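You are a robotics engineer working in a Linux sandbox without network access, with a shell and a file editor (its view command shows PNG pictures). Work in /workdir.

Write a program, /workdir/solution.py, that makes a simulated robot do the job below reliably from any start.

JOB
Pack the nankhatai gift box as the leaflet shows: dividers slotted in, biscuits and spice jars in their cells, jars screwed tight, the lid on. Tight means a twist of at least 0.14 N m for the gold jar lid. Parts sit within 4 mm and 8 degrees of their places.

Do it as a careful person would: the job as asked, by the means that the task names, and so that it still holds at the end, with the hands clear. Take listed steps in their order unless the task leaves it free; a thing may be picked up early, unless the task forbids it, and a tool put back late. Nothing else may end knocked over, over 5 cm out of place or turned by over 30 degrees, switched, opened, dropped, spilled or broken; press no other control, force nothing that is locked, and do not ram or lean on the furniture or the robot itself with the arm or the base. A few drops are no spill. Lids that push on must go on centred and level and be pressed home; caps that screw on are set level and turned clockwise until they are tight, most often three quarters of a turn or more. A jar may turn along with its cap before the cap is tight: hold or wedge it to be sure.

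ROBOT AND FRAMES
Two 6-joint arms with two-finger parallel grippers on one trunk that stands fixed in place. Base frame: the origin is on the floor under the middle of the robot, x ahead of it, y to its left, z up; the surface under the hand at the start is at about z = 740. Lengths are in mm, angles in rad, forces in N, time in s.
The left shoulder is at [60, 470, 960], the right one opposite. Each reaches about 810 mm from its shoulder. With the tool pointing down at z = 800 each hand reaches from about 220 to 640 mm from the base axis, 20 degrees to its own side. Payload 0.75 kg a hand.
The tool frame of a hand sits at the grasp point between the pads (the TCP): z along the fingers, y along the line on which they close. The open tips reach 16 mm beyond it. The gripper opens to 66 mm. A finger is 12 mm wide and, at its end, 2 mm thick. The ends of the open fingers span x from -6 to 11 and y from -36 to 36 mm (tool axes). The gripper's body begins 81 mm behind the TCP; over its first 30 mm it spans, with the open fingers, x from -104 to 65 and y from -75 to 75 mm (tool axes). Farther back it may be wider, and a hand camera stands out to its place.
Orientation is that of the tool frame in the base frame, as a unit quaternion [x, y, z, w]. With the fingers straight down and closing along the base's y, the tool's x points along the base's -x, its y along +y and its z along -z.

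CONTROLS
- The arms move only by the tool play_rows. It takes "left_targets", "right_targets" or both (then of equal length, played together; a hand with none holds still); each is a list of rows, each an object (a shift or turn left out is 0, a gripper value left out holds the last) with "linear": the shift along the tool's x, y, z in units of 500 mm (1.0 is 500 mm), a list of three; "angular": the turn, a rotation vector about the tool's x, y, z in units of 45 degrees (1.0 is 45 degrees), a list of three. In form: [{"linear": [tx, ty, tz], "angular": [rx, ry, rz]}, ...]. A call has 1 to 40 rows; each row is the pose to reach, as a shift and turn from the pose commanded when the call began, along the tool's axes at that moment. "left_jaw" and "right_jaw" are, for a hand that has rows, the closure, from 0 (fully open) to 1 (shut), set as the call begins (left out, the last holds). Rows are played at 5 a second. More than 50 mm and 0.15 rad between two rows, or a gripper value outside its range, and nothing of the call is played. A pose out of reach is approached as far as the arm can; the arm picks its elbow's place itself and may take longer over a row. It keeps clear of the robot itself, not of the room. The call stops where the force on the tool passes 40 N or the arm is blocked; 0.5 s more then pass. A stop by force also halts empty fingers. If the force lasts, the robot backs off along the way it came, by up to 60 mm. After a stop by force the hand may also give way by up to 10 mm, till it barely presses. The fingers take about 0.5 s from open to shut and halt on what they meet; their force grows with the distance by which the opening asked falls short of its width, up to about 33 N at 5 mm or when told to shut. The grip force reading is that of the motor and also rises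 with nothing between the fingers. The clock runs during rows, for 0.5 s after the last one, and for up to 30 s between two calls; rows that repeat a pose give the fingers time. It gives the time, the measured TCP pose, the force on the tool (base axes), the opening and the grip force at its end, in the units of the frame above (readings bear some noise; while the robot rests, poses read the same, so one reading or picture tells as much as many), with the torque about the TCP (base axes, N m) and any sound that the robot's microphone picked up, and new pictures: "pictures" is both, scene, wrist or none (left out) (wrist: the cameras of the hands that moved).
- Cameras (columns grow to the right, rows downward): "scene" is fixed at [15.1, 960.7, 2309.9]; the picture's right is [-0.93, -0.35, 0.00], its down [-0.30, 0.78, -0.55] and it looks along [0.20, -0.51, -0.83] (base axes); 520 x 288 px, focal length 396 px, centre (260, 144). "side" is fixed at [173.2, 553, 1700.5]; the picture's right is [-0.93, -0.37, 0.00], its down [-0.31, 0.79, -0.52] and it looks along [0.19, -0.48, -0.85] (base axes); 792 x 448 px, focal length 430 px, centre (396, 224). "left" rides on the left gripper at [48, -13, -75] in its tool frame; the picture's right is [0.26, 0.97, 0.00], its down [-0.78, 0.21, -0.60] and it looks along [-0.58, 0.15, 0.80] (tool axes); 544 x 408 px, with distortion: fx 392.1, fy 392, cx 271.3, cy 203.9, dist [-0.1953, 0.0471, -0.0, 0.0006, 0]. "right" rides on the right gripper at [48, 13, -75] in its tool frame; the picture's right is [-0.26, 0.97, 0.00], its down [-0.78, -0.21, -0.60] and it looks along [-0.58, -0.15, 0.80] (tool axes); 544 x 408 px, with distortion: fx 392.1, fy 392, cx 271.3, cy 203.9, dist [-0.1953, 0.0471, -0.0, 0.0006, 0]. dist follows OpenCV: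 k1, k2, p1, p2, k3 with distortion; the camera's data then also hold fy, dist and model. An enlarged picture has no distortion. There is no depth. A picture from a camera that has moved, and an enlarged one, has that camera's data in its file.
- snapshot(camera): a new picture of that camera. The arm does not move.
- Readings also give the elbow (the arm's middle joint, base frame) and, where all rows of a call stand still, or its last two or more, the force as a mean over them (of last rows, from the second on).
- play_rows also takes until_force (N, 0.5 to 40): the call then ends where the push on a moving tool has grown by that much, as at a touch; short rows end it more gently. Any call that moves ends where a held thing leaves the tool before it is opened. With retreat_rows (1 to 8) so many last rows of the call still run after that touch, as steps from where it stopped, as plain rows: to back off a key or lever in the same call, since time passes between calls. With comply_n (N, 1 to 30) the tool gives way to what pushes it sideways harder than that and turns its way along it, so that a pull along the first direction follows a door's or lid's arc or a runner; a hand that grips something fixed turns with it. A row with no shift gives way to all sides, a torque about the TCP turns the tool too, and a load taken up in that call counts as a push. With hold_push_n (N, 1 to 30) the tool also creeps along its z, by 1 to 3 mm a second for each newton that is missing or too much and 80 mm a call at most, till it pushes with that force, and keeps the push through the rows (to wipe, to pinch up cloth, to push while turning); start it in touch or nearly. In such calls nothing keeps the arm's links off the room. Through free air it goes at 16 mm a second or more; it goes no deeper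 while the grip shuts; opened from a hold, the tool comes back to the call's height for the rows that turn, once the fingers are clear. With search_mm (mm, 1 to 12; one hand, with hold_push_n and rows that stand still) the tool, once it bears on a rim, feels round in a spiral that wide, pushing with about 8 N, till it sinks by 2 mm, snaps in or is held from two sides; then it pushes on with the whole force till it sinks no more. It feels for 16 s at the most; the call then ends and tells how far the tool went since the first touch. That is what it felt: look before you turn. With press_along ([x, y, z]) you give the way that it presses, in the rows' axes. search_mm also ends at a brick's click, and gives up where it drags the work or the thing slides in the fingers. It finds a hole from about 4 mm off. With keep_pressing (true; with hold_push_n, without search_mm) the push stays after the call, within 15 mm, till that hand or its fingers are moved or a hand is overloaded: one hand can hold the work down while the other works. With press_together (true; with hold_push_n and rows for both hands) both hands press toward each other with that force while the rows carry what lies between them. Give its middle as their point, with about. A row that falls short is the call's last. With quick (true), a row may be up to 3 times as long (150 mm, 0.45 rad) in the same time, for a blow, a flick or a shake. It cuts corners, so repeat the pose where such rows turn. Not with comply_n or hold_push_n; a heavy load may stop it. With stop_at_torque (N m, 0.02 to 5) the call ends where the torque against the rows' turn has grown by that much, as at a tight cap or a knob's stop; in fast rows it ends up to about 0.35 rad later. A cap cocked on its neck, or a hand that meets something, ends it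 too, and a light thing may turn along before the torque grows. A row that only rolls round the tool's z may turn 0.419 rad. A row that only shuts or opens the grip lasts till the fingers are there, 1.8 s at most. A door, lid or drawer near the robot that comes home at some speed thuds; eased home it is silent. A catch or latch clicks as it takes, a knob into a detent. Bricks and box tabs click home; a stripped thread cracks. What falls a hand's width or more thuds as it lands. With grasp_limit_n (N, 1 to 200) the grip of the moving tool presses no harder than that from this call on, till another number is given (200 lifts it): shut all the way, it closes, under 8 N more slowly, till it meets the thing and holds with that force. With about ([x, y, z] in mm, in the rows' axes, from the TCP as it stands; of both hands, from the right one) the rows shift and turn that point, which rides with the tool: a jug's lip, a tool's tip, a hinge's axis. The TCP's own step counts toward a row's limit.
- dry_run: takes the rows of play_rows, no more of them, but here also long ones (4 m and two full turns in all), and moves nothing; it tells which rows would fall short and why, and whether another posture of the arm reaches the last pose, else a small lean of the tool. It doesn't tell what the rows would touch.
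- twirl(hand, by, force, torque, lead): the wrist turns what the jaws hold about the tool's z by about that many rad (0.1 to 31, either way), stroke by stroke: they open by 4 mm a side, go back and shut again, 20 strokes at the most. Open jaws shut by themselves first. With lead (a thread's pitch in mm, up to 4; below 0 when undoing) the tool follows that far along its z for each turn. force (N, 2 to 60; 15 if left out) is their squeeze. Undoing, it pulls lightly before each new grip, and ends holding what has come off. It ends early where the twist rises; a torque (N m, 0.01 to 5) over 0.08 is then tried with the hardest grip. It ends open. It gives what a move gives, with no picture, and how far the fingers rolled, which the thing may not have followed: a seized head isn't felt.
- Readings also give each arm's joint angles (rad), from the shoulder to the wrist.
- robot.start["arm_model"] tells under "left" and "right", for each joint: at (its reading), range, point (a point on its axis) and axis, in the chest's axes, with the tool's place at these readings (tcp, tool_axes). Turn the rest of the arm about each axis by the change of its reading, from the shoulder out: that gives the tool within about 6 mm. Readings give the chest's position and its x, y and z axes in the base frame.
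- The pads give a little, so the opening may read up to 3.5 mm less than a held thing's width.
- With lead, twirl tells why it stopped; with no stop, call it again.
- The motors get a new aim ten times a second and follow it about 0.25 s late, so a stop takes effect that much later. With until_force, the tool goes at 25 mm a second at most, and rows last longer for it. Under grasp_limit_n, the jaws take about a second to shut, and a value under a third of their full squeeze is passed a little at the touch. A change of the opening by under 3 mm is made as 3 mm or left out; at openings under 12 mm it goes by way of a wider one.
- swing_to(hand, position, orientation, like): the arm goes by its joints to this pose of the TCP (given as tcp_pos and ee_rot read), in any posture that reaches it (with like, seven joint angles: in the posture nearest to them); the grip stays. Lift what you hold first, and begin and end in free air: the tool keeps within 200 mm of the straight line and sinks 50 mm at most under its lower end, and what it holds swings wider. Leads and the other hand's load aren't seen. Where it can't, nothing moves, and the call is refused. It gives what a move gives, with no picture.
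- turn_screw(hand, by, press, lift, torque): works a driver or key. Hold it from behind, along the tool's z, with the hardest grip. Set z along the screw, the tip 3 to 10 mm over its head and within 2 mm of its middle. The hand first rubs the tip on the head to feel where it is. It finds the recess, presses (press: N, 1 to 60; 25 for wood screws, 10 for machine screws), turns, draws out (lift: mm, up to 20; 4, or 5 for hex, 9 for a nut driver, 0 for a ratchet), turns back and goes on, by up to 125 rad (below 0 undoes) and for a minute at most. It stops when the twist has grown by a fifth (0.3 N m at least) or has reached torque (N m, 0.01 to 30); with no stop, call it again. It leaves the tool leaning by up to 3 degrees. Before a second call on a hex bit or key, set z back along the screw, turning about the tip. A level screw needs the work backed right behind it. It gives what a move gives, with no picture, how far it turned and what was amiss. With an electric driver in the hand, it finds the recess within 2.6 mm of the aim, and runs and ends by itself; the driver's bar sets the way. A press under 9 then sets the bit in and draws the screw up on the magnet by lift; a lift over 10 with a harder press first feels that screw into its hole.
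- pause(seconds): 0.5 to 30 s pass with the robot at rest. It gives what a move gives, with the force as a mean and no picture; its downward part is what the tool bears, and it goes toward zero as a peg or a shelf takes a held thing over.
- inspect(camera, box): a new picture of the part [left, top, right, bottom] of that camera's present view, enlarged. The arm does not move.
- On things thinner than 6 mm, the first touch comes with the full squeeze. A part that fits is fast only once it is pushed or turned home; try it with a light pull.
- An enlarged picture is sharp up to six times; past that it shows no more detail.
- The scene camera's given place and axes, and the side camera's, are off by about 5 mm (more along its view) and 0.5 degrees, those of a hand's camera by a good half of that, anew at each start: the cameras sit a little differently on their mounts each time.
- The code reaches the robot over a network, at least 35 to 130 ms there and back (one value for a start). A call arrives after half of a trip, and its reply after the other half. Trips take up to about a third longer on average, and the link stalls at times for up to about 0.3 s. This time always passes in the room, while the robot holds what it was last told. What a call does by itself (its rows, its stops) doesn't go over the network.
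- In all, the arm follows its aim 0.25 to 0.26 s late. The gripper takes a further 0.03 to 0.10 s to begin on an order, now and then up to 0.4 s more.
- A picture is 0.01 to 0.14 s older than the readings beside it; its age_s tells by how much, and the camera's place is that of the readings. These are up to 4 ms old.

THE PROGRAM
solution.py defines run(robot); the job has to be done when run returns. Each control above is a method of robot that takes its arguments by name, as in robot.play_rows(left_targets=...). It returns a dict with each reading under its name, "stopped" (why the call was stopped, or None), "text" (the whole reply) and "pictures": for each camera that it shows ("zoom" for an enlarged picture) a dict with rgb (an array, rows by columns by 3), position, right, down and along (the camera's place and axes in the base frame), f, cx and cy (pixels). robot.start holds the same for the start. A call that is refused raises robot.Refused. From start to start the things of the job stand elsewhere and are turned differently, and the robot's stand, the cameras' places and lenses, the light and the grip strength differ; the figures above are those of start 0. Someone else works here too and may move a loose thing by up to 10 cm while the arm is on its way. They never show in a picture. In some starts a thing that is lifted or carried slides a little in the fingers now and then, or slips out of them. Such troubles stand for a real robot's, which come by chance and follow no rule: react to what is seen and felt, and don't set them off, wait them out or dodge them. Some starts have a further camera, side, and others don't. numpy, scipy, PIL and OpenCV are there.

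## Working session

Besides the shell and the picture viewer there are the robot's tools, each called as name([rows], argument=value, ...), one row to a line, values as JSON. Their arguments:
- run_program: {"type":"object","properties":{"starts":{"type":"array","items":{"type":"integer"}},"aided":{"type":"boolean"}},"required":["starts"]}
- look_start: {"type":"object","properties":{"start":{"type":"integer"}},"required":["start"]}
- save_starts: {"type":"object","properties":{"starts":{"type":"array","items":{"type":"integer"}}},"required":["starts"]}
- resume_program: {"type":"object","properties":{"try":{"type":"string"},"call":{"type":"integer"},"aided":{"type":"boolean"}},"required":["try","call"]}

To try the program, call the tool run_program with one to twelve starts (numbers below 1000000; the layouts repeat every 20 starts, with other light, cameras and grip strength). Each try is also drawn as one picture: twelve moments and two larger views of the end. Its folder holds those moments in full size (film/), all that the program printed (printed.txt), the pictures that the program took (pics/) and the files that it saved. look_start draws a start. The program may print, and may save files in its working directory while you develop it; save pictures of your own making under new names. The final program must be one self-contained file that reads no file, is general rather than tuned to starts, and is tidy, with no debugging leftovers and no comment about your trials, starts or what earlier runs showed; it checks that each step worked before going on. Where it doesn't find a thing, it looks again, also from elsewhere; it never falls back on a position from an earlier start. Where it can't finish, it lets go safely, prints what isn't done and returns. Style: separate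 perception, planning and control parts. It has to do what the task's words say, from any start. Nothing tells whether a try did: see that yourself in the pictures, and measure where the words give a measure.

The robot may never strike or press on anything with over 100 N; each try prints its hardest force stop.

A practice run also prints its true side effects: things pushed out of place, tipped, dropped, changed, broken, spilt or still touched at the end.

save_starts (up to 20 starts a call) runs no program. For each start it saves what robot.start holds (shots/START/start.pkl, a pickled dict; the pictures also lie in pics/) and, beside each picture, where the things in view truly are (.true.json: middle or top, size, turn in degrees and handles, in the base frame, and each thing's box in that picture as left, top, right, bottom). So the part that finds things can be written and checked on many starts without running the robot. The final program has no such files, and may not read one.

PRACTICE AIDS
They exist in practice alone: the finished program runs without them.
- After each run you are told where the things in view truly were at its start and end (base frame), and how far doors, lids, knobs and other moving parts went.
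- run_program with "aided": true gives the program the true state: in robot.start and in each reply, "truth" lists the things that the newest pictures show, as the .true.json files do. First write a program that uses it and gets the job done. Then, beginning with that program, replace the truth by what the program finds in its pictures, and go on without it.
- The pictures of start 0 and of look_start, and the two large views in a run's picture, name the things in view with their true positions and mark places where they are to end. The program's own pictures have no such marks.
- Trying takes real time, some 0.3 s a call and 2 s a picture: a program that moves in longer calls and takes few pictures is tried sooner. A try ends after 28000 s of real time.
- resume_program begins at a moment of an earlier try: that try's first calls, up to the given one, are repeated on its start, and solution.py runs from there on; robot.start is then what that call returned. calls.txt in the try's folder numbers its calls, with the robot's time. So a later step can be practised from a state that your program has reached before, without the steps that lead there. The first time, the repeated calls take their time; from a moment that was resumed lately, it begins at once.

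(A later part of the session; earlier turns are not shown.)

```bash
cd /workdir; cat src/a_geom.py src/b_vision.py src/c_parts.py
```

```text
"""Packs the nankhatai gift box in the order of its leaflet.

The hands calibrate themselves on the box, find the parts with their cameras,
and look at every part before, while and after they carry it.
Lengths are in mm; a pose is a 4 x 4 matrix in the base frame.
"""
import itertools
from contextlib import suppress
from dataclasses import dataclass, replace

import cv2
import numpy as np
from scipy import ndimage, sparse
from scipy.optimize import least_squares
from scipy.spatial import ConvexHull
from scipy.spatial.transform import Rotation

# =============================================================================
# Geometry
# =============================================================================

DEG = np.pi / 180
EX, EY, EZ = np.eye(3)


def turn(rotvec):
    return Rotation.from_rotvec(rotvec).as_matrix()


def rotvec(matrix):
    return Rotation.from_matrix(matrix[:3, :3]).as_rotvec()


def about(axis):
    """The function that gives the rotations about this axis for one angle or many."""
    cross = np.cross(np.eye(3), axis)
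    square = cross @ cross

    def rotation(angle):
        angle = np.asarray(angle, float)[..., None, None]
        return np.eye(3) + np.sin(angle) * cross + (1 - np.cos(angle)) * square
    return rotation


rot_x, rot_y, rot_z = map(about, np.eye(3))


def pose(position=(0, 0, 0), rotation=np.eye(3)):
    out = np.zeros(np.broadcast_shapes(np.shape(position)[:-1], rotation.shape[:-2]) + (4, 4))
    out[..., :3, :3], out[..., :3, 3], out[..., 3, 3] = rotation, position, 1
    return out


def flat_pose(x, y, z, yaw=0.0):
    return pose(np.stack(np.broadcast_arrays(x, y, z), -1), rot_z(yaw))


def inverse(a):
    return pose(-a[:3, :3].T @ a[:3, 3], a[:3, :3].T)


def apply(a, points):
    return np.asarray(points, float) @ a[:3, :3].T + a[:3, 3]


def apply_each(poses, points):
    return points @ np.swapaxes(poses[..., :3, :3], -1, -2) + poses[..., None, :3, 3]


def shifted(a, shift):
    return pose(a[..., :3, 3] + shift, a[..., :3, :3])


def nudged(a, step):
    """The pose shifted by step[:3] and turned about its own origin by step[3:] (base axes)."""
    return pose(a[:3, 3] + step[:3], turn(step[3:]) @ a[:3, :3])


def difference(a, b):
    """The step that nudges b to a."""
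    return np.r_[a[:3, 3] - b[:3, 3], rotvec(a[:3, :3] @ b[:3, :3].T)]


def is_slight(step, shift, angle):
    return norm(step[:3]) < shift and norm(step[3:]) < angle


def yaw_of(a):
    return np.arctan2(a[..., 1, 0] - a[..., 0, 1], a[..., 0, 0] + a[..., 1, 1])


def tilt_of(a):
    return np.arccos(np.minimum(1.0, abs(a[..., 2, 2])))


def facing_like(a, b):
    """The pose, or the same turned half round, whichever has its x axis nearer to that of b."""
    return a if a[:3, 0] @ b[:3, 0] >= 0 else a @ flat_pose(0, 0, 0, np.pi)


def wrapped(angle, period=2 * np.pi):
    return (angle + period / 2) % period - period / 2


def norm(v):
    return np.linalg.norm(v, axis=-1)


def unit(v):
    return v / np.maximum(norm(v), 1e-9)[..., None]


def grid(*axes):
    """Every combination of these values, one in each row."""
    return np.stack(np.meshgrid(*axes, indexing="ij"), -1).reshape(-1, len(axes)).astype(float)


def aligning(a, b):
    """The least rotation that takes the direction a to the direction b."""
    axis = np.cross(a, b)
    return turn(unit(axis) * np.arctan2(norm(axis), a @ b))


def orthonormal(matrix):
    u, _, v = np.linalg.svd(matrix)
    return u @ v


TOOL_DOWN = rot_y(np.pi)


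class Kinematics:
    """Closed-form kinematics with the lengths of robot.start["arm_model"]; both arms' angles count the same way."""

    def __init__(self, start, side):
        model = start["arm_model"][side]
        joints = np.any(model["axis"], 1)
        points = np.array(model["point"])[joints] + start["chest position"]
        sense = np.sign(model["axis"][0][2]) ** np.array([1, 0, 0, 1, 0, 1])
        self.limits = np.sort(np.array(model["range"])[joints] * sense[:, None], 1)
        self.shoulder = points[1]
        upper = points[2] - points[1]
        self.upper = norm(upper)
        self.crank = np.arctan2(norm(upper[:2]) * np.sign(upper[:2] @ (points[4] - points[1])[:2]),
                                upper[2]) - model["at"][1]
        self.fore = norm(points[4] - points[2])
        self.hand = norm(np.add(model["tcp"], start["chest position"]) - points[4])

    def forward(self, joints):
        q = np.moveaxis(joints, -1, 0)
        swing = rot_z(q[0])
        fore = swing @ rot_y(q[1] + q[2])
        tool = fore @ rot_z(q[3]) @ rot_y(q[4]) @ rot_z(q[5])
        upper = swing @ rot_y(q[1] + self.crank)
        return pose(self.shoulder + self.upper * upper[..., 2] + self.fore * fore[..., 2]
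                    + self.hand * tool[..., 2], tool)

    def inverse(self, tool, least_bend=0.0):
        """Joint angles with the elbow up and the wrist bent down; past its reach the arm falls short."""
        wrist = tool[..., :3, 3] - self.hand * tool[..., :3, 2] - self.shoulder
        heading = np.arctan2(wrist[..., 1], wrist[..., 0])
        bend = np.arccos(np.clip((norm(wrist) ** 2 - self.upper ** 2 - self.fore ** 2)
                                 / (2 * self.upper * self.fore), -1, np.cos(least_bend)))
        upper = (np.arctan2(norm(wrist[..., :2]), wrist[..., 2])
                 - np.arctan2(self.fore * np.sin(bend), self.upper + self.fore * np.cos(bend)))
        m = rot_y(-upper - bend) @ rot_z(-heading) @ tool[..., :3, :3]
        return np.stack([heading, upper - self.crank, bend + self.crank, np.arctan2(m[..., 1, 2], m[..., 0, 2]),
                         np.arccos(np.clip(m[..., 2, 2], -1, 1)), np.arctan2(m[..., 2, 1], -m[..., 2, 0])], -1)


# =============================================================================
# Perception: pictures and the fitting of outlines to them
# =============================================================================

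def tones(rgb):
    """Redness, yellowness and brightness as logarithms: their steps don't depend on the light."""
    log = np.log(np.asarray(rgb, np.float32) + 4)
    return np.stack([log[..., 0] - log[..., 1], log[..., 1] - log[..., 2], log.mean(-1)], -1)


def sample(image, pixels):
    grid = pixels.reshape(len(pixels), -1, 2).astype(np.float32)
    out = cv2.remap(image, grid, None, cv2.INTER_LINEAR, borderMode=cv2.BORDER_REPLICATE)
    return out.reshape(pixels.shape[:-1] + image.shape[2:])


class Picture:
    """A picture with the true pose of its camera and a mask of what the fingers hide."""

    def __init__(self, shot, camera, cast=np.zeros(3, np.float32)):
        self.camera = camera
        self.rgb = shot["rgb"].astype(np.float32)
        self.tones = tones(cv2.GaussianBlur(self.rgb, (0, 0), 0.7)) - cast
        self.size = np.array(self.rgb.shape[1::-1])
        self.focal = np.array([shot["f"], shot.get("fy", shot["f"])])
        self.centre = np.array([shot["cx"], shot["cy"]]) - 0.5
        self.dist = np.array(shot.get("dist", np.zeros(5)))
        self.hidden = np.zeros(self.rgb.shape[:2], np.uint8)

    def project(self, points):
        local = (np.asarray(points, float) - self.camera[:3, 3]) @ self.camera[:3, :3]
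        flat = local[..., :2] / np.maximum(local[..., 2:], 1.0)
        x, y = flat[..., 0], flat[..., 1]
        k1, k2, p1, p2, k3 = self.dist
        r2 = np.minimum(x * x + y * y, 1.5)
        gain = 1 + r2 * (k1 + r2 * (k2 + r2 * k3))
        bent = np.stack([x * gain + 2 * p1 * x * y + p2 * (r2 + 2 * x * x),
                         y * gain + 2 * p2 * x * y + p1 * (r2 + 2 * y * y)], -1)
        return bent * self.focal + self.centre

    def shows(self, pixels, margin=3):
        inside = np.all((pixels > margin) & (pixels < self.size - 1 - margin), -1)
        index = np.clip(pixels, 0, self.size - 1).astype(int)
        return inside & (self.hidden[index[..., 1], index[..., 0]] == 0)

    def hide(self, points, margin=3):
        """Masks the convex body with these corners."""
        hull = cv2.convexHull(np.clip(self.project(points), -4000, 4000).astype(np.int32))
        cv2.fillConvexPoly(self.hidden, hull, 1)
        cv2.polylines(self.hidden, [hull], True, 1, 2 * margin)


ANY = np.zeros(3)
ROUGHNESS = 0.45
RADIAL = np.array([rot_z(angle)[:, 0] for angle in np.arange(48) * np.pi / 24])


class Outline:
    """Points on a part's visible edges, in its own frame.

    Each has the edge's direction, the way across it and the step in tones that is
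    expected that way (zero where any step will do).
    """

    def __init__(self, spacing=6.0):
        self.rows, self.spacing = [], np.clip(spacing, 2.0, 6.0)

    def add(self, points, along, across, step):
        self.rows.append(np.stack(np.broadcast_arrays(points, along, across, step), 1).astype(float))

    def line(self, a, b, across, step, spacing=None, along=None):
        count = max(2, int(round(norm(b - a) / (spacing or self.spacing))))
        points = a + np.outer((np.arange(count) + 0.5) / count, b - a)
        self.add(points, unit(b - a if along is None else along), across, step)

    def ring(self, radius, height, step, keep=slice(None)):
        """A level circle; keep picks some of its points."""
        self.add(radius * RADIAL[keep] + height * EZ, np.cross(EZ, RADIAL[keep]), RADIAL[keep], step)

    def contour(self, eye, core, first, second, rounding):
        """What stands out against the background of a rounded edge between two square faces."""
        core, first, second = np.broadcast_arrays(core, first, second)
        along = np.cross(first, second)
        normal = unit(np.cross(along, core - eye))
        a, b = (normal * first).sum(1), (normal * second).sum(1)
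        keep = a * b > 0
        normal = (normal * np.sign(a)[:, None])[keep]
        self.add(core[keep] + rounding * normal, along[keep], normal, ANY)

    def include(self, outline, at, eye):
        """Adds the outline of another part that has this pose in this one's frame."""
        self.add(*outline(apply(inverse(at), eye)).arrays(at))

    def arrays(self, part_pose):
        rows = np.concatenate(self.rows)
        rotation = part_pose[:3, :3].T
        return apply(part_pose, rows[:, 0]), rows[:, 1] @ rotation, rows[:, 2] @ rotation, rows[:, 3]


@dataclass
class Block:
    """A cuboid, with rounded upright edges, that stands for a thing in checks of sight and clearance."""
    pose: np.ndarray
    half: np.ndarray
    rounding: float = 0.0

    def cuts(self, eye, points):
        """Which lines of sight from the eye to the points pass through the block."""
        local = inverse(self.pose)
        start = apply(local, eye)
        way = apply(local, points) - start
        way = np.where(abs(way) < 1e-6, 1e-6, way)
        a, b = (-self.half - start) / way, (self.half - start) / way
        enter, leave = np.minimum(a, b).max(1), np.maximum(a, b).min(1)
        return (enter < leave) & (leave > 0) & (enter < 1 - 1.0 / norm(way))

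    def aside(self, points):
        """How far the points lie beside the block, whatever their height; below 0 within it."""
        flat = abs((points - self.pose[:3, 3]) @ self.pose[:3, :2]) - self.half[:2] + self.rounding
        return norm(np.maximum(flat, 0)) + np.minimum(flat.max(-1), 0) - self.rounding

    def distance(self, points):
        side, above = self.aside(points), abs((points - self.pose[:3, 3]) @ self.pose[:3, 2]) - self.half[2]
        return np.hypot(np.maximum(side, 0), np.maximum(above, 0)) + np.minimum(np.maximum(side, above), 0)

    def faces(self, spacing):
        """Points all over its top and its bottom."""
        xs, ys = (np.linspace(-half, half, int(2 * half / spacing) + 2) for half in self.half[:2])
        return apply(self.pose, grid(xs, ys, (-self.half[2], self.half[2])))


def find_edges(picture, pixels, normals, steps, reach):
    """Distance along each normal to the best edge within reach pixels, and whether there is one."""
    offsets = np.arange(-reach - 3, reach + 3.01, 0.5)
    sideways = np.stack([normals[:, 1], -normals[:, 0]], 1)
    grid = (pixels[:, None, None] + offsets[None, :, None, None] * normals[:, None, None]
            + np.array([-1, 0, 1])[None, None, :, None] * sideways[:, None, None])
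    profile = sample(picture.tones, grid).mean(2)
    change = profile[:, 6:] - profile[:, :-6]
    size = (steps ** 2).sum(1)[:, None]
    strength = np.where(size > 0, (change * steps[:, None]).sum(2) / np.maximum(size, 1e-6),
                        norm(change * [3.5, 3.5, 2.5]))[:, 3:-3]
    near = offsets[6:-6]
    peak = strength >= ndimage.maximum_filter1d(strength, 5, axis=1)
    best = (np.minimum(strength, 1.2) * peak * (1 - 0.4 * (near / (reach + 1)) ** 2)).argmax(1)
    rows = np.arange(len(pixels))
    colours = sample(picture.rgb, grid).mean(2)[rows[:, None], best[:, None] + np.arange(1, 12)]
    span = colours[:, -1] - colours[:, 0]
    mix = ((colours - colours[:, :1]) * span[:, None]).sum(2) / ((span ** 2).sum(1)[:, None] + 1e-6)
    distance = near[best] + 2.75 - 0.5 * np.clip(mix, 0, 1).sum(1)
    found = (strength[rows, best] > 0.3) & picture.shows(pixels + distance[:, None] * normals, 2)
    return distance, found


@dataclass
class Fit:
    """A part's fitted pose, the information behind it and how much of its outline matched."""
    pose: np.ndarray
    information: np.ndarray
    matched: int
    seen: int
    weakest: float  # the share that matched among the edges across the level direction in which it is least

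    @property
    def share(self):
        return self.matched / max(self.seen, 1)

    @property
    def merit(self):
        return self.matched * self.share

    def good(self, share, count):
        return self.share >= share and self.matched >= count


def edge_equations(picture, outline, part_pose, reach, blocks):
    """Linear equations for the nudge that lays the outline on the picture's edges, and which have found an edge.

    Their unit, and that of reach, is a pixel or the outlines' own roughness, whichever is larger.
    """
    eye = picture.camera[:3, 3]
    points, along, across, steps = outline(apply(inverse(part_pose), eye)).arrays(part_pose)
    pixels = picture.project(points)
    seen = picture.shows(pixels)
    for block in blocks:
        seen &= ~block.cuts(eye, points)
    if not seen.any():
        return np.zeros((0, 6)), np.zeros(0), np.zeros(0, bool)
    points, along, across, steps, pixels = (a[seen] for a in (points, along, across, steps, pixels))
    slope = (picture.project(points[:, None] + 0.1 * np.eye(3)) - pixels[:, None]) * 10
    tangent = unit(np.einsum("ni,nij->nj", along, slope))
    normals = np.stack([-tangent[:, 1], tangent[:, 0]], 1)
    normals *= np.where(np.einsum("ni,nij,nj->n", across, slope, normals) < 0, -1, 1)[:, None]
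    grain = max(1.0, ROUGHNESS * picture.focal[0] / np.median(norm(points - eye)))
    distance, found = find_edges(picture, pixels, normals, steps, round(reach * grain))
    gain = np.einsum("nij,nj->ni", slope, normals) / grain
    return np.hstack([gain, np.cross(points - part_pose[:3, 3], gain)]), distance / grain, found


def fit_outline(pictures, outline, guess, spread, reaches=(10, 6, 3, 2), blocks=(), start=None, axes=np.eye(3)):
    """Fits a part's pose to pictures. spread (mm, rad, along these axes) says how far it may be from the guess."""
    frame = np.kron(np.eye(2), axes)
    prior = frame / np.square(spread) @ frame.T
    current = guess if start is None else start
    for reach in reaches:
        parts = [edge_equations(p, outline, current, reach, blocks) for p in pictures]
        gain, distance, found = map(np.concatenate, zip(*parts))
        off, step = difference(current, guess), np.zeros(6)
        for scale in np.geomspace(reach, max(0.5, reach / 6), 6):
            weight = found / (1 + ((distance - gain @ step) / scale) ** 2) / max(1.0, scale ** 2)
            information = (gain.T * weight) @ gain
            step = np.linalg.solve(information + prior, (gain.T * weight) @ distance - prior @ off)
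        current = nudged(current, step)
    matches, ways = found & (abs(distance - gain @ step) < 1.2), unit(gain[:, :2])
    shares = np.linalg.eigvals(np.linalg.solve(ways.T @ ways + 2 * np.eye(2), ways[matches].T @ ways[matches]))
    return Fit(current, information, int(matches.sum()), len(found), shares.real.min())


# =============================================================================
# Perception: the shapes of the parts (each part's origin is the middle of its foot)
# =============================================================================

TABLE = 740.0
BOX_FOOT = np.array([106.0, 98.5])      # half sizes; x is the box's long way
BOX_OUTER = np.array([100.5, 93.0])
BOX_INNER = np.array([92.5, 85.0])
BOX_FLOOR, BOX_RIM = 6.3, 27.0
GROOVE_AT = np.array([31.25, 28.75])
GROOVE_HALF = 1.65

GOLD, WOOD, WHITE, RED = np.array([[0.13, 0.69, 0], [0.24, 0.37, 0], [0, 0.09, 0], [1.3, -0.1, 0]])
DARKER = np.array([0, 0, -0.35])


def walls():
    """For each side of a rectangle: its axis, its outward normal and its direction."""
    return [(axis, sign * np.eye(3)[axis], np.eye(3)[1 - axis]) for axis in (0, 1) for sign in (1, -1)]


def box_outline(eye):
    out = Outline(norm(eye) / 45)
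    for axis, normal, along in walls():
        inner, outer, foot, groove = BOX_INNER[axis], BOX_OUTER[axis], BOX_FOOT[axis], GROOVE_AT[1 - axis]
        side = eye @ normal

        def edge(offset, height, a, b, across, step):
            base = offset * normal + height * EZ
            out.line(base + a * along, base + b * along, across, step)

        end = BOX_INNER[1 - axis] - 3
        for a, b in ((-end, -groove - 5), (5 - groove, groove - 5), (groove + 5, end)):
            edge(inner, BOX_FLOOR if side < inner else BOX_RIM, a, b, -normal, WHITE - GOLD)
            if side < inner - 25:
                edge(inner, BOX_RIM, a, b, -normal - EZ, DARKER)
        end = BOX_OUTER[1 - axis] - 2
        covered = (outer - side) * (BOX_RIM - BOX_FLOOR) / max(eye[2] - BOX_RIM, 1.0)
        if side > outer:
            edge(outer, BOX_FLOOR, -end, end, normal, RED - GOLD)
        elif covered < foot - outer - 2:
            edge(outer, BOX_RIM, -end, end, normal, RED - GOLD)
        elif covered > foot - outer + 1:
            edge(outer, BOX_RIM, -end, end, normal, WOOD - GOLD)
        if side > outer + 25:
            edge(outer, BOX_RIM, -end, end, normal - EZ, DARKER)
        if side < inner - 25:
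            for at, lip in itertools.product((-groove, groove), (-1, 1)):
                base = inner * normal + (at + lip * GROOVE_HALF) * along
                out.line(base + (BOX_FLOOR + 2) * EZ, base + (BOX_RIM - 4) * EZ, -lip * along, DARKER, 2.5)
    return out


DIVIDER_HALF, DIVIDER_TOP = 1.25, 21.0


def divider_outline(eye, length, notch_at, notches_up):
    """The long edges and, where the face is seen, the ends and the notches' lips (sought lengthwise)."""
    out = Outline(norm(eye) / 45)
    side, end = np.copysign(1, eye[1]) * EY, length / 2
    near, far, top = side * DIVIDER_HALF, -side * DIVIDER_HALF, DIVIDER_TOP * EZ
    for a, b in ((4 - end, -notch_at - 5), (5 - notch_at, notch_at - 5), (notch_at + 5, end - 4)):
        out.line(a * EX + far + top, b * EX + far + top, EZ - side, ANY)
        out.line(a * EX + near + top, b * EX + near + top, side - EZ, DARKER)
        out.line(a * EX + near, b * EX + near, side - EZ, ANY)
    for sign in (-1, 1) if abs(eye[1]) > 0.22 * eye[2] else ():
        base = sign * end * EX + (far if sign * eye[0] > end else near)
        out.line(base + 4 * EZ, base + 17 * EZ, sign * EX, ANY, 1.5, np.cross(EX, eye))
        for lip in (-1, 1):
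            base = (sign * notch_at + lip * GROOVE_HALF) * EX + near + (12 if notches_up else 4) * EZ
            out.line(base, base + 5 * EZ, -lip * EX, ANY, 1.5, np.cross(EX, eye))
    return out


JAR_HALF, JAR_SHOULDER, JAR_TOP, JAR_DISC = 23.0, 30.0, 44.0, 14.5
FILL_HALF, FILL_TOP, FILL_ROUNDING = 20.6, 28.0, 2.5


def filling_outline(eye, neck_radius, neck_heights):
    """The spice that fills a jar's body, where the neck doesn't hide it and the glass doesn't bend the view."""
    out = Outline()
    half, high = FILL_HALF - FILL_ROUNDING, FILL_TOP - FILL_ROUNDING
    for normal in RADIAL[::12]:
        along = np.cross(EZ, normal)
        top = half * normal + np.outer(np.arange(-15, 16, 3), along) + high * EZ
        passing = [norm((top + FILL_ROUNDING * normal + (eye - top) * (z - high) / (eye[2] - high))[:, :2])
                   for z in neck_heights]
        out.contour(eye, top[np.min(passing, 0) > neck_radius + 1], normal, EZ, FILL_ROUNDING)
        if 0 < eye @ normal - half < 0.4 * (eye[2] - high):
            out.add(top + 3.7 * normal + FILL_ROUNDING * EZ, along, normal, ANY)
        if norm(eye[:2]) > 0.4 * eye[2]:
            corner = half * (normal + along) + np.outer(np.linspace(12, high - 1, 5), EZ)
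            out.contour(eye, corner, normal, along, FILL_ROUNDING)
    return out


def jar_outline(eye):
    out = filling_outline(eye, JAR_DISC, [JAR_TOP - 2])
    out.ring(JAR_DISC, JAR_TOP, ANY)
    return out


CAP_RADIUS, CAP_BEVEL, CAP_TOP = 21.0, 11.1, 12.0
CAP_SET_ON, CAP_TIGHT = 37.7, 35.5      # the height of the cap's foot on its jar


def cap_outline(eye):
    out = Outline()
    near = RADIAL @ eye > CAP_RADIUS + 0.2 * eye[2]
    out.ring(CAP_RADIUS - 0.1, CAP_BEVEL, ANY, ~near)
    out.ring(CAP_RADIUS, CAP_BEVEL, DARKER, near)
    out.ring(CAP_RADIUS, 0.3, ANY, near)
    return out


def capped_jar_outline(eye, height):
    out = filling_outline(eye, CAP_RADIUS, [height, height + CAP_TOP])
    out.include(cap_outline, pose(height * EZ), eye)
    return out


CASE_RADIUS, CASE_INSIDE, CASE_FOOT, CASE_RIM, BISCUIT_TOP = 24.5, 23.4, 21.2, 20.7, 33.0
DOME, DOME_MIDDLE = np.array([21.8, 21.8, 14.0]), 20.0 * EZ


def biscuit_outline(eye):
    """The biscuit's dome, the rim of its paper case beyond a dark gap, and the case's foot."""
    out = Outline()
    sight = (eye - DOME_MIDDLE) / DOME
    axis, near = unit(sight), 1 / norm(sight)
    first = unit(np.cross(axis, EX + 0.1 * EY))
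    radial = RADIAL[:, :2] @ [first, np.cross(axis, first)]
    points = (near * axis + np.sqrt(1 - near ** 2) * radial) * DOME + DOME_MIDDLE
    at_rim = norm((points + (eye - points) * ((CASE_RIM - points[:, 2:]) / (eye[2] - points[:, 2:])))[:, :2])
    for keep, step in ((at_rim < CASE_INSIDE - 0.5, DARKER),
                       ((at_rim > CASE_INSIDE + 1.5) & (points[:, 2] > CASE_RIM), ANY)):
        out.add(points[keep], unit(np.cross(axis, radial) * DOME)[keep], unit(radial / DOME)[keep], step)
    rim = (CASE_INSIDE * RADIAL + CASE_RIM * EZ - DOME_MIDDLE) / DOME
    way = unit(sight - rim)
    nearest = np.maximum(-(rim * way).sum(1), 0)[:, None]
    out.ring(CASE_INSIDE, CASE_RIM, -DARKER, norm(rim + nearest * way) > 1.04)
    out.ring(CASE_FOOT, 0, ANY, RADIAL @ eye > CASE_FOOT + 0.35 * eye[2])
    return out


LID_HALF, LID_WINDOW = np.array([105.5, 98.0]), np.array([79.5, 72.0])
LID_WALL, LID_TOP = 3.8, 55.0
KNOB_RADIUS, KNOB_TOP = 12.0, 76.0
REDDER = np.array([0.9, -0.1, 0])


def lid_outline(eye):
    out = Outline(norm(eye) / 60)
    for axis, normal, along in walls():
        def edge(offset, height, end, across, step):
            base = offset * normal + height * EZ
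            out.line(base - end * along, base + end * along, across, step)

        outer, end = LID_HALF[axis], LID_HALF[1 - axis] - 4
        if eye @ normal > outer:
            edge(outer, 0, end, normal - EZ, -REDDER)
        else:
            edge(outer, LID_TOP, end, normal, -REDDER)
        if eye @ normal > outer + 25:
            edge(outer, LID_TOP, end, normal - EZ, DARKER)
        if eye @ normal > -LID_WINDOW[axis]:
            edge(LID_WINDOW[axis], LID_TOP, LID_WINDOW[1 - axis] - 4, normal, REDDER)
        foot = (outer - LID_WALL) * normal + np.outer(np.arange(-90, 91, 1.5 * out.spacing), along)
        at_window = foot + (eye - foot) * LID_TOP / eye[2]
        out.add(foot[np.all(abs(at_window[:, :2]) < LID_WINDOW - 2, 1)], along, normal, ANY)
    out.ring(KNOB_RADIUS - 2, KNOB_TOP, ANY, slice(0, None, 2))
    return out


FINGER = np.array([[16, -3, 9, 2], [-50, -29, 29, 28], [-70, -22, 22, 24]])   # z; back, front, thickness
PAD, PAD_HALF = np.array([2.0, 0, 10]), 6.0     # the middle of the fingers' ends, in the tool frame
FINGER_END = PAD + PAD_HALF * EZ


def finger_points(gap, sign, levels=FINGER[:, 0], across=2):
    """Points on one finger, a wedge that widens from its tip, in the tool frame."""
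    sections = [[np.interp(-z, -FINGER[:, 0], column) for column in FINGER.T] for z in levels]
    return np.vstack([grid(np.linspace(back, front, across), sign * (gap / 2 + np.array([0, thickness])), [z])
                      for z, back, front, thickness in sections])


@dataclass(eq=False)
class Shape:
    outline: callable
    solids: list    # (half sizes, foot, top, rounding) of the blocks that it fills
    middle: float   # the height at which its colour is seen
    turns: int      # how many ways round it looks the same
    proof: float    # the share of its outline that has to match before it counts as found

    @property
    def top(self):
        return self.solids[-1][2]

    @property
    def alike(self):
        """The turns that leave it looking the same."""
        return flat_pose(0, 0, 0, np.arange(self.turns) * 2 * np.pi / self.turns)

    def is_clear(self, fit):
        return fit.good(min(self.proof, 0.55), 15)

    def blocks(self, at):
        return [Block(at @ pose((0, 0, (foot + top) / 2)), np.r_[half, (top - foot) / 2], rounding)
                for half, foot, top, rounding in self.solids]

    def screens(self, at):
        """What of it may hide an edge from a camera; a divider is too thin and the lid has a window."""
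        return [] if self.turns == 2 else self.blocks(at)


def disc(radius, foot, top):
    return (radius, radius), foot, top, radius


def divider_shape(length, notch_at, notches_up):
    return Shape(lambda eye: divider_outline(eye, length, notch_at, notches_up),
                 [((length / 2, DIVIDER_HALF), 0, DIVIDER_TOP, 0)], 14, 2, 0.62)


def capped_jar_shape(height):
    return Shape(lambda eye: capped_jar_outline(eye, height),
                 [JAR.solids[0], disc(CAP_RADIUS, height, height + CAP_TOP)], 35, 4, 0.5)


LONG, SHORT = divider_shape(192, GROOVE_AT[0], True), divider_shape(177, GROOVE_AT[1], False)
DIVIDERS = LONG, SHORT
JAR = Shape(jar_outline, [((JAR_HALF, JAR_HALF), 0, JAR_SHOULDER, 3), disc(18, JAR_SHOULDER, JAR_TOP)], 35, 4, 0.5)
CLOSED_JAR, TIGHT_JAR = capped_jar_shape(CAP_SET_ON), capped_jar_shape(CAP_TIGHT)
CAP = Shape(cap_outline, [disc(CAP_RADIUS, 0, CAP_TOP)], CAP_TOP, 24, 0.6)
BISCUIT = Shape(biscuit_outline, [disc(CASE_RADIUS, 0, 24), disc(17, 24, BISCUIT_TOP)], 24, 24, 0.4)
LID = Shape(lid_outline, [(LID_HALF, 0, LID_TOP, 0), disc(KNOB_RADIUS, LID_TOP, KNOB_TOP)], LID_TOP, 2, 0.55)


def box_blocks(box):
    thickness = BOX_OUTER - BOX_INNER
    blocks = [Block(box @ pose(BOX_FLOOR / 2 * EZ), np.r_[BOX_FOOT, BOX_FLOOR / 2])]
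    for axis, normal, along in walls():
        half = abs(normal) * thickness[axis] / 2 + along * BOX_OUTER[1 - axis] + BOX_RIM / 2 * EZ
        blocks.append(Block(box @ pose(normal * (BOX_OUTER[axis] - thickness[axis] / 2) + BOX_RIM / 2 * EZ), half))
    return blocks


@dataclass(eq=False)
class Colour:
    tones: list     # one or more looks
    spread: tuple

    def likeness(self, values):
        return np.exp(-0.5 * np.min([(((values - look) / self.spread) ** 2).sum(-1) for look in self.tones], 0))


@dataclass(eq=False)
class Kind:
    name: str
    shape: Shape
    colour: Colour


LONG_DIVIDER = Kind("long divider", LONG, Colour([(0.13, 0.65, -0.7)], (0.15, 0.3, 0.8)))
SHORT_DIVIDER = Kind("short divider", SHORT, Colour([(0, 0.05, -0.5)], (0.12, 0.13, 0.8)))
SAFFRON = Kind("saffron jar", JAR, Colour([(0.6, 0.42, -0.62)], (0.16, 0.16, 0.5)))
PISTACHIO = Kind("pistachio jar", JAR, Colour([(-0.18, 0.56, -0.58)], (0.1, 0.2, 0.5)))
CLOVE = Kind("clove jar", JAR, Colour([(0.05, 0.04, -1.02)], (0.06, 0.09, 0.4)))
JAR_CAP = Kind("jar lid", CAP, Colour([(0.14, 0.74, -0.38), (0.06, 0.58, -0.1), (0, 0.38, 0.08)], (0.06, 0.12, 0.3)))
COCOA = Kind("cocoa biscuit", BISCUIT, Colour([(0.28, 0.22, -1.1)], (0.07, 0.1, 0.4)))
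ROSE = Kind("rose biscuit", BISCUIT, Colour([(0.31, 0.02, -0.4), (0.16, 0.1, -0.1)], (0.07, 0.08, 0.35)))
CARDAMOM = Kind("cardamom biscuit", BISCUIT, Colour([(0.13, 0.47, -0.4), (0.03, 0.5, -0.15)], (0.045, 0.08, 0.3)))
BOX_LID = Kind("box lid", LID, Colour([(1.1, -0.1, -1.2)], (0.5, 0.3, 0.8)))

MAT = 8.0
TABLE_TOP = Colour([(0.15, 0.31, -0.25)], (0.06, 0.07, 0.4))
MATS = Colour([(-0.31, -0.26, -0.65)], (0.13, 0.14, 0.5)), Colour([(-0.06, -0.02, -0.88)], (0.045, 0.06, 0.3))
PAPER = Colour([(0, 0.05, -0.1)], (0.06, 0.08, 0.3))
EMPTY_CELL = Colour([(0, 0.1, -0.3)], (0.06, 0.08, 0.3))
```

```bash
cd /workdir; cat src/d_find.py src/e_calib.py
```

```text
# =============================================================================
# Perception: finding things on the table
# =============================================================================

WORK_AREA = np.array([[180.0, -680.0], [820.0, 680.0]])
UPRIGHT = [8, 8, 1.5, 0.003, 0.003, 0.15]
LEANING = [8, 8, 5, 0.2, 0.2, 0.2]


class TopView:
    """An area seen from straight above at one height, put together from pictures."""

    def __init__(self, pictures, height, area=WORK_AREA, step=2.0):
        self.step = step
        xs, ys = (np.arange(low, high, step) for low, high in area.T)
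        self.points = np.stack(np.broadcast_arrays(xs[:, None], ys[None], height), -1)
        total, weights = np.zeros(self.points.shape, np.float32), np.zeros(self.points.shape[:2], np.float32)
        for picture in pictures:
            pixels = picture.project(self.points)
            steepness = unit(picture.camera[:3, 3] - self.points)[..., 2]
            weight = (picture.shows(pixels) & (steepness > 0.45)) * steepness ** 5
            total += sample(picture.tones, pixels) * weight[..., None]
            weights += weight
        self.tones, self.seen = total / np.maximum(weights, 1e-6)[..., None], (weights > 0).astype(np.float32)

    def stencil(self, radius):
        """Offsets (x, y) of the cells of a square stencil."""
        line = np.arange(-(radius // self.step), radius // self.step + 1) * self.step
        return np.stack(np.broadcast_arrays(line[:, None], line[None]), -1)

    def mean(self, values, mask, least=0.4):
        """The mean of the values under the mask, at each place; nan where too little is seen."""
        mask = mask.astype(np.float32) / mask.sum()
        total, seen = (cv2.filter2D(v, -1, mask, borderType=cv2.BORDER_CONSTANT)
                       for v in (values.astype(np.float32) * self.seen, self.seen))
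        return np.where(seen > least, total / np.maximum(seen, least), np.nan)

    def peaks(self, scores, yaws, least, apart):
        """Poses at the local maxima of the scores (one map for each yaw), the best first."""
        scores = np.nan_to_num(scores, nan=-9)
        score = scores.max(0)
        top = ndimage.maximum_filter(score, int(2 * apart / self.step) + 1)
        cells = sorted(map(tuple, np.argwhere((score >= top) & (score > least))), key=lambda cell: -score[cell])
        return [flat_pose(*self.points[cell], yaws[scores[:, cell[0], cell[1]].argmax()]) for cell in cells]

    def patches(self, mask, least):
        """The points of each patch of the mask with at least this area, the largest first."""
        labels, count = ndimage.label(ndimage.binary_opening(mask & (self.seen > 0), iterations=2))
        sizes = np.bincount(labels.ravel())[1:] * self.step ** 2
        return [self.points[labels == index + 1] for index in np.argsort(-sizes) if sizes[index] > least]


def area_around(point, radius):
    return point[:2] + np.array([[-radius], [radius]])


def disc_spots(view, colour):
    """Where a disc of this colour stands out."""
    like, away = colour.likeness(view.tones), norm(view.stencil(40))
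    around = np.nan_to_num(view.mean(like, (away > 29) & (away < 39), 0.1))
    return view.peaks([view.mean(like, away < 18) - around], [0.0], 0.25, 30)


def bar_spots(view, colour, length):
    """Where a thin bar of this colour stands out."""
    like, offsets, yaws, scores = colour.likeness(view.tones), view.stencil(110), np.arange(0, 180, 3) * DEG, []
    for yaw in yaws:
        along, across = np.moveaxis(abs(offsets @ rot_z(yaw)[:2, :2]), -1, 0)
        bar = (along < length / 2) & (across < 3)
        around = (along < length / 2 + 12) & (across < 22) & ((across > 14) | (along > length / 2))
        scores.append(view.mean(like, bar) - view.mean(like, around))
    return view.peaks(scores, yaws, 0.15, 12)


def frame_spots(view, values, outer, inner):
    """Where a rectangular frame stands out in these values."""
    offsets, yaws, scores = view.stencil(norm(outer + 30)), np.arange(0, 180, 6) * DEG, []
    for yaw in yaws:
        local = abs(offsets @ rot_z(yaw)[:2, :2])
        beyond, within = (local - outer).max(-1), (local - inner).max(-1)
        frame, inside, outside = (view.mean(values, mask) for mask in (
            (beyond < 0) & (within > 0), within < -18, (beyond > 15) & (beyond < 30)))
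        scores.append(frame - np.maximum(inside, outside))
    return view.peaks(scores, yaws, 0.05, 40)[:3]


def best_fit(pictures, outline, guesses, spread, reaches, blocks=()):
    fits = [fit_outline(pictures, outline, guess, spread, reaches, blocks) for guess in guesses]
    merits = [fit.merit / (1 + ((fit.pose - guess)[2, 3] / 25) ** 2) for fit, guess in zip(fits, guesses)]
    return fits[int(np.argmax(merits))] if fits else None


def search_box(picture, spread, like):
    """The box, wherever the picture shows it, facing about like this pose; or None."""
    view = TopView([picture], TABLE + BOX_RIM, step=2.5)
    guesses = [spot @ flat_pose(0, 0, -BOX_RIM, quarter) for quarter in (0, np.pi / 2)
               for spot in frame_spots(view, view.tones[..., 1], BOX_OUTER, BOX_INNER)]
    guesses = [facing_like(guess, like) for guess in guesses]
    fit = best_fit([picture], box_outline, guesses, spread, (16, 12, 8, 5, 3, 2))
    return fit if fit and fit.good(0.4, 60) else None


def fit_box(picture, spread, guess):
    """The empty box near a rough guess, or None. A wall may catch on a wrong edge, so starts from around are tried."""
    fit = fit_outline([picture], box_outline, guess, spread, (30, 20, 12, 6, 3, 2))
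    if not fit.good(0.6, 80):
        fit = search_box(picture, spread, guess)
    steps = np.kron([[1], [-1]], np.diag([7, 7, 12, 0.04, 0.04, 0.04]))
    for _ in range(2):
        if fit and fit.share < 0.9:
            others = [fit_outline([picture], box_outline, fit.pose @ nudged(np.eye(4), step), spread, (14, 8, 5, 3, 2))
                      for step in steps]
            fit = max([fit] + others, key=lambda candidate: candidate.merit)
    return fit if fit and fit.good(0.6, 80) else None


def floor_tones(picture, box):
    """The tones of the empty box's white floor."""
    pixels = picture.project(apply(box, grid(range(-60, 61, 10), range(-55, 56, 10), [BOX_FLOOR])))
    return sample(picture.tones, pixels[None])[0][picture.shows(pixels)]


def spots_of(kind, pictures, area=WORK_AREA):
    """Rough poses of the middles of things that may be of this kind."""
    view = TopView(pictures, TABLE + 0.75 * MAT + kind.shape.middle, area)
    if kind.shape is LID:
        return frame_spots(view, kind.colour.likeness(view.tones), LID_HALF, LID_WINDOW)
    if kind.shape in DIVIDERS:
        return bar_spots(view, kind.colour, 2 * kind.shape.solids[0][0][0])
    return disc_spots(view, kind.colour)


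def clearest(pictures, point, count):
    """The pictures that show the surroundings of this point best."""
    around = point + 22 * RADIAL[::4]
    worth = [picture.shows(picture.project(around)).mean() ** 3 * unit(picture.camera[:3, 3] - point)[2]
             for picture in pictures]
    return [pictures[index] for index in np.argsort(worth)[::-1][:count] if worth[index] > 0.05]


def fit_resting(pictures, shape, spot, supports, blocks):
    """The pose of a thing whose middle is near this spot. It stands at one of these heights, unless it plainly leans."""
    foot, reaches = pose(-shape.middle * EZ), (10, 6, 3, 2)
    if shape in DIVIDERS:
        guess = spot @ foot
        for way in (0.7 * EY, EX):
            guesses = [guess @ pose(shift * way) for shift in (0, -3, 3, -6, 6, -9, 9, -13, 13, -17, 17)]
            fit = best_fit(pictures, shape.outline, guesses, UPRIGHT, reaches[1:], blocks)
            guess = fit.pose
        return fit
    spots = [spot @ flat_pose(0, 0, 0, yaw * DEG) for yaw in {4: (0, 30, 60), 2: (0, 90)}.get(shape.turns, (0,))]
    leans = [0 * EX] + ([] if shape is LID else list(0.28 * RADIAL[::8]))
    guesses = [nudged(at, np.r_[0, 0, 0, lean]) @ foot for at in spots for lean in leans]
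    leaning = best_fit(pictures, shape.outline, guesses, LEANING, reaches, blocks)
    guesses = [flat_pose(*at[:2, 3], height, yaw_of(at))
               for at in spots + [leaning.pose @ inverse(foot)] for height in supports]
    upright = best_fit(pictures, shape.outline, guesses, UPRIGHT, reaches, blocks)
    return leaning if leaning.merit > (1.05 if len(supports) > 1 else 1.3) * upright.merit else upright


def squared_up(picture, jar):
    """A capped jar's pose, turned so that the edges in its glass and its filling run along its sides."""
    line, eye = np.arange(-23.5, 23.6, 0.5), picture.camera[:3, 3]
    square = grid(line, line, [JAR_SHOULDER - 1]).reshape(len(line), -1, 3)
    near_sides = (abs(line[1:-1, None]) > 15) & (abs(line) < 21)

    def straightness(at):
        points = apply(at, square)
        pixels, total = picture.project(points), 0.0
        seen, values = picture.shows(pixels), sample(picture.tones, pixels)
        for height in jar[2, 3] + CAP_TIGHT + np.array([0, CAP_TOP]):
            passing = points + (eye - points) * (height - points[..., 2:]) / (eye[2] - points[..., 2:])
            seen &= norm(passing[..., :2] - jar[:2, 3]) > CAP_RADIUS + 1.5
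        for rows, mask in ((values, seen), (values.swapaxes(0, 1), seen.T)):
            steps, counts = rows[2:] - rows[:-2], mask[2:] & mask[:-2] & near_sides
            steps *= (counts / (norm(steps) + 0.05))[..., None]
            total += (norm(steps.sum(1)) ** 2 / (counts.sum(1) + 10)).sum()
        return total

    return max(jar @ flat_pose(0, 0, 0, np.array(sorted(range(-24, 25), key=abs)) * DEG), key=straightness)


def block_around(points, height):
    """The smallest block on the table that holds these points."""
    centre, size, angle = cv2.minAreaRect(points[:, :2].astype(np.float32))
    return Block(flat_pose(*centre, TABLE + height / 2, angle * DEG), np.r_[np.add(size, 3), height] / 2)


def find_surroundings(pictures, box):
    """The table's edges (as half planes), and blocks for the mats and the leaflet."""
    view = TopView(pictures, TABLE + 3)
    wood = np.vstack(view.patches(TABLE_TOP.likeness(view.tones) > 0.3, 6000) + [box_blocks(box)[0].faces(300)])
    edges = ConvexHull(wood[:, :2]).equations
    beyond, free = beyond_table(edges, view.points), box_blocks(box)[0].aside(view.points) > 5
    blocks = []
    for colour, height, overhang in ((MATS[0], MAT, 30), (MATS[1], MAT, 0), (PAPER, 300, -10)):
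        patches = view.patches(free & (beyond < overhang) & (colour.likeness(view.tones) > 0.3), 1500)
        if patches:
            near = [patch for patch in patches if norm(patch.mean(0) - patches[0].mean(0)) < 250]
            blocks.append(block_around(np.vstack(near), height))
            free &= blocks[-1].aside(view.points) > 15
    return edges, blocks


def beyond_table(edges, points):
    return (points[..., :2] @ edges[:, :2].T + edges[:, 2]).max(-1)


# =============================================================================
# Perception: where a hand truly is
# =============================================================================

class HandModel:
    """Turns a hand's readings into its true pose and that of its camera.

    The errors are: an offset in each joint, a shift and turn of the whole arm, and a
    shift and turn of the camera on its mount. They are fitted to pictures of the box.
    """
    SPREAD = np.r_[np.array([1.2, 0.8, 0.8, 3, 1.2, 2.5]) * DEG, [4] * 3, [0.4 * DEG] * 3, [3] * 3, [0.3 * DEG] * 3]

    def __init__(self, kinematics, reading, shot):
        self.kinematics = kinematics
        self.given_mount = inverse(reading) @ camera_reading(shot)
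        self.pivot = pose((420, 0, TABLE))
        self.set_errors(np.zeros(len(self.SPREAD)))

    def set_errors(self, errors):
        self.errors = errors
        values = errors * self.SPREAD
        self.offsets = values[:6]
        self.base = nudged(self.pivot, values[6:12]) @ inverse(self.pivot)
        self.mount = nudged(self.given_mount, values[12:])

    def tool(self, joints):
        return self.base @ self.kinematics.forward(joints + self.offsets)

    def joints(self, tool):
        return self.kinematics.inverse(inverse(self.base) @ tool, least_bend=0.1) - self.offsets


def camera_reading(shot):
    return pose(shot["position"], orthonormal(np.stack([shot["right"], shot["down"], shot["along"]], 1)))


class Calibration:
    """Fits both hands' errors, and the box's place, to sightings of the box while it stands still."""
    FLOOR = np.diag(np.r_[[0.25] * 3, [0.07 * DEG] * 3] ** 2)

    def __init__(self, models, box, surprise):
        self.models = models
        self.surprise = surprise    # by how much one sighting may raise the cost
        self.sightings = []
        self.cost = 0.0
        self.use(np.r_[np.zeros(len(models) * len(HandModel.SPREAD)), box[:2, 3], yaw_of(box) * 100])

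    def use(self, unknowns):
        self.unknowns = unknowns
        for model, errors in zip(self.models, np.split(unknowns[:-3], len(self.models))):
            model.set_errors(errors)
        self.box = flat_pose(*unknowns[-3:-1], TABLE, unknowns[-1] / 100)

    def residuals(self, unknowns):
        self.use(unknowns)
        misfit = np.array([whitening @ difference(model.tool(joints) @ model.mount @ seen, self.box)
                           for model, joints, seen, whitening in self.sightings])
        return np.r_[(misfit / (1 + (norm(misfit)[:, None] / 8) ** 2) ** 0.25).ravel(), unknowns[:-3]]

    def add(self, model, joints, picture, fit):
        """Takes in a sighting, unless it disagrees with those before it."""
        covariance = np.linalg.inv(fit.information + np.diag([1e-3] * 3 + [10] * 3)) * 2 + self.FLOOR
        whitening = np.linalg.cholesky(np.linalg.inv(covariance)).T
        self.sightings.append((model, joints, inverse(picture.camera) @ fit.pose, whitening))
        before = self.unknowns
        result = least_squares(self.residuals, before, x_scale="jac", max_nfev=12)
        agrees = 2 * result.cost - self.cost < self.surprise
        if agrees:
            self.cost = 2 * result.cost
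        else:
            self.sightings.pop()
        self.use(result.x if agrees else before)
        return agrees
```

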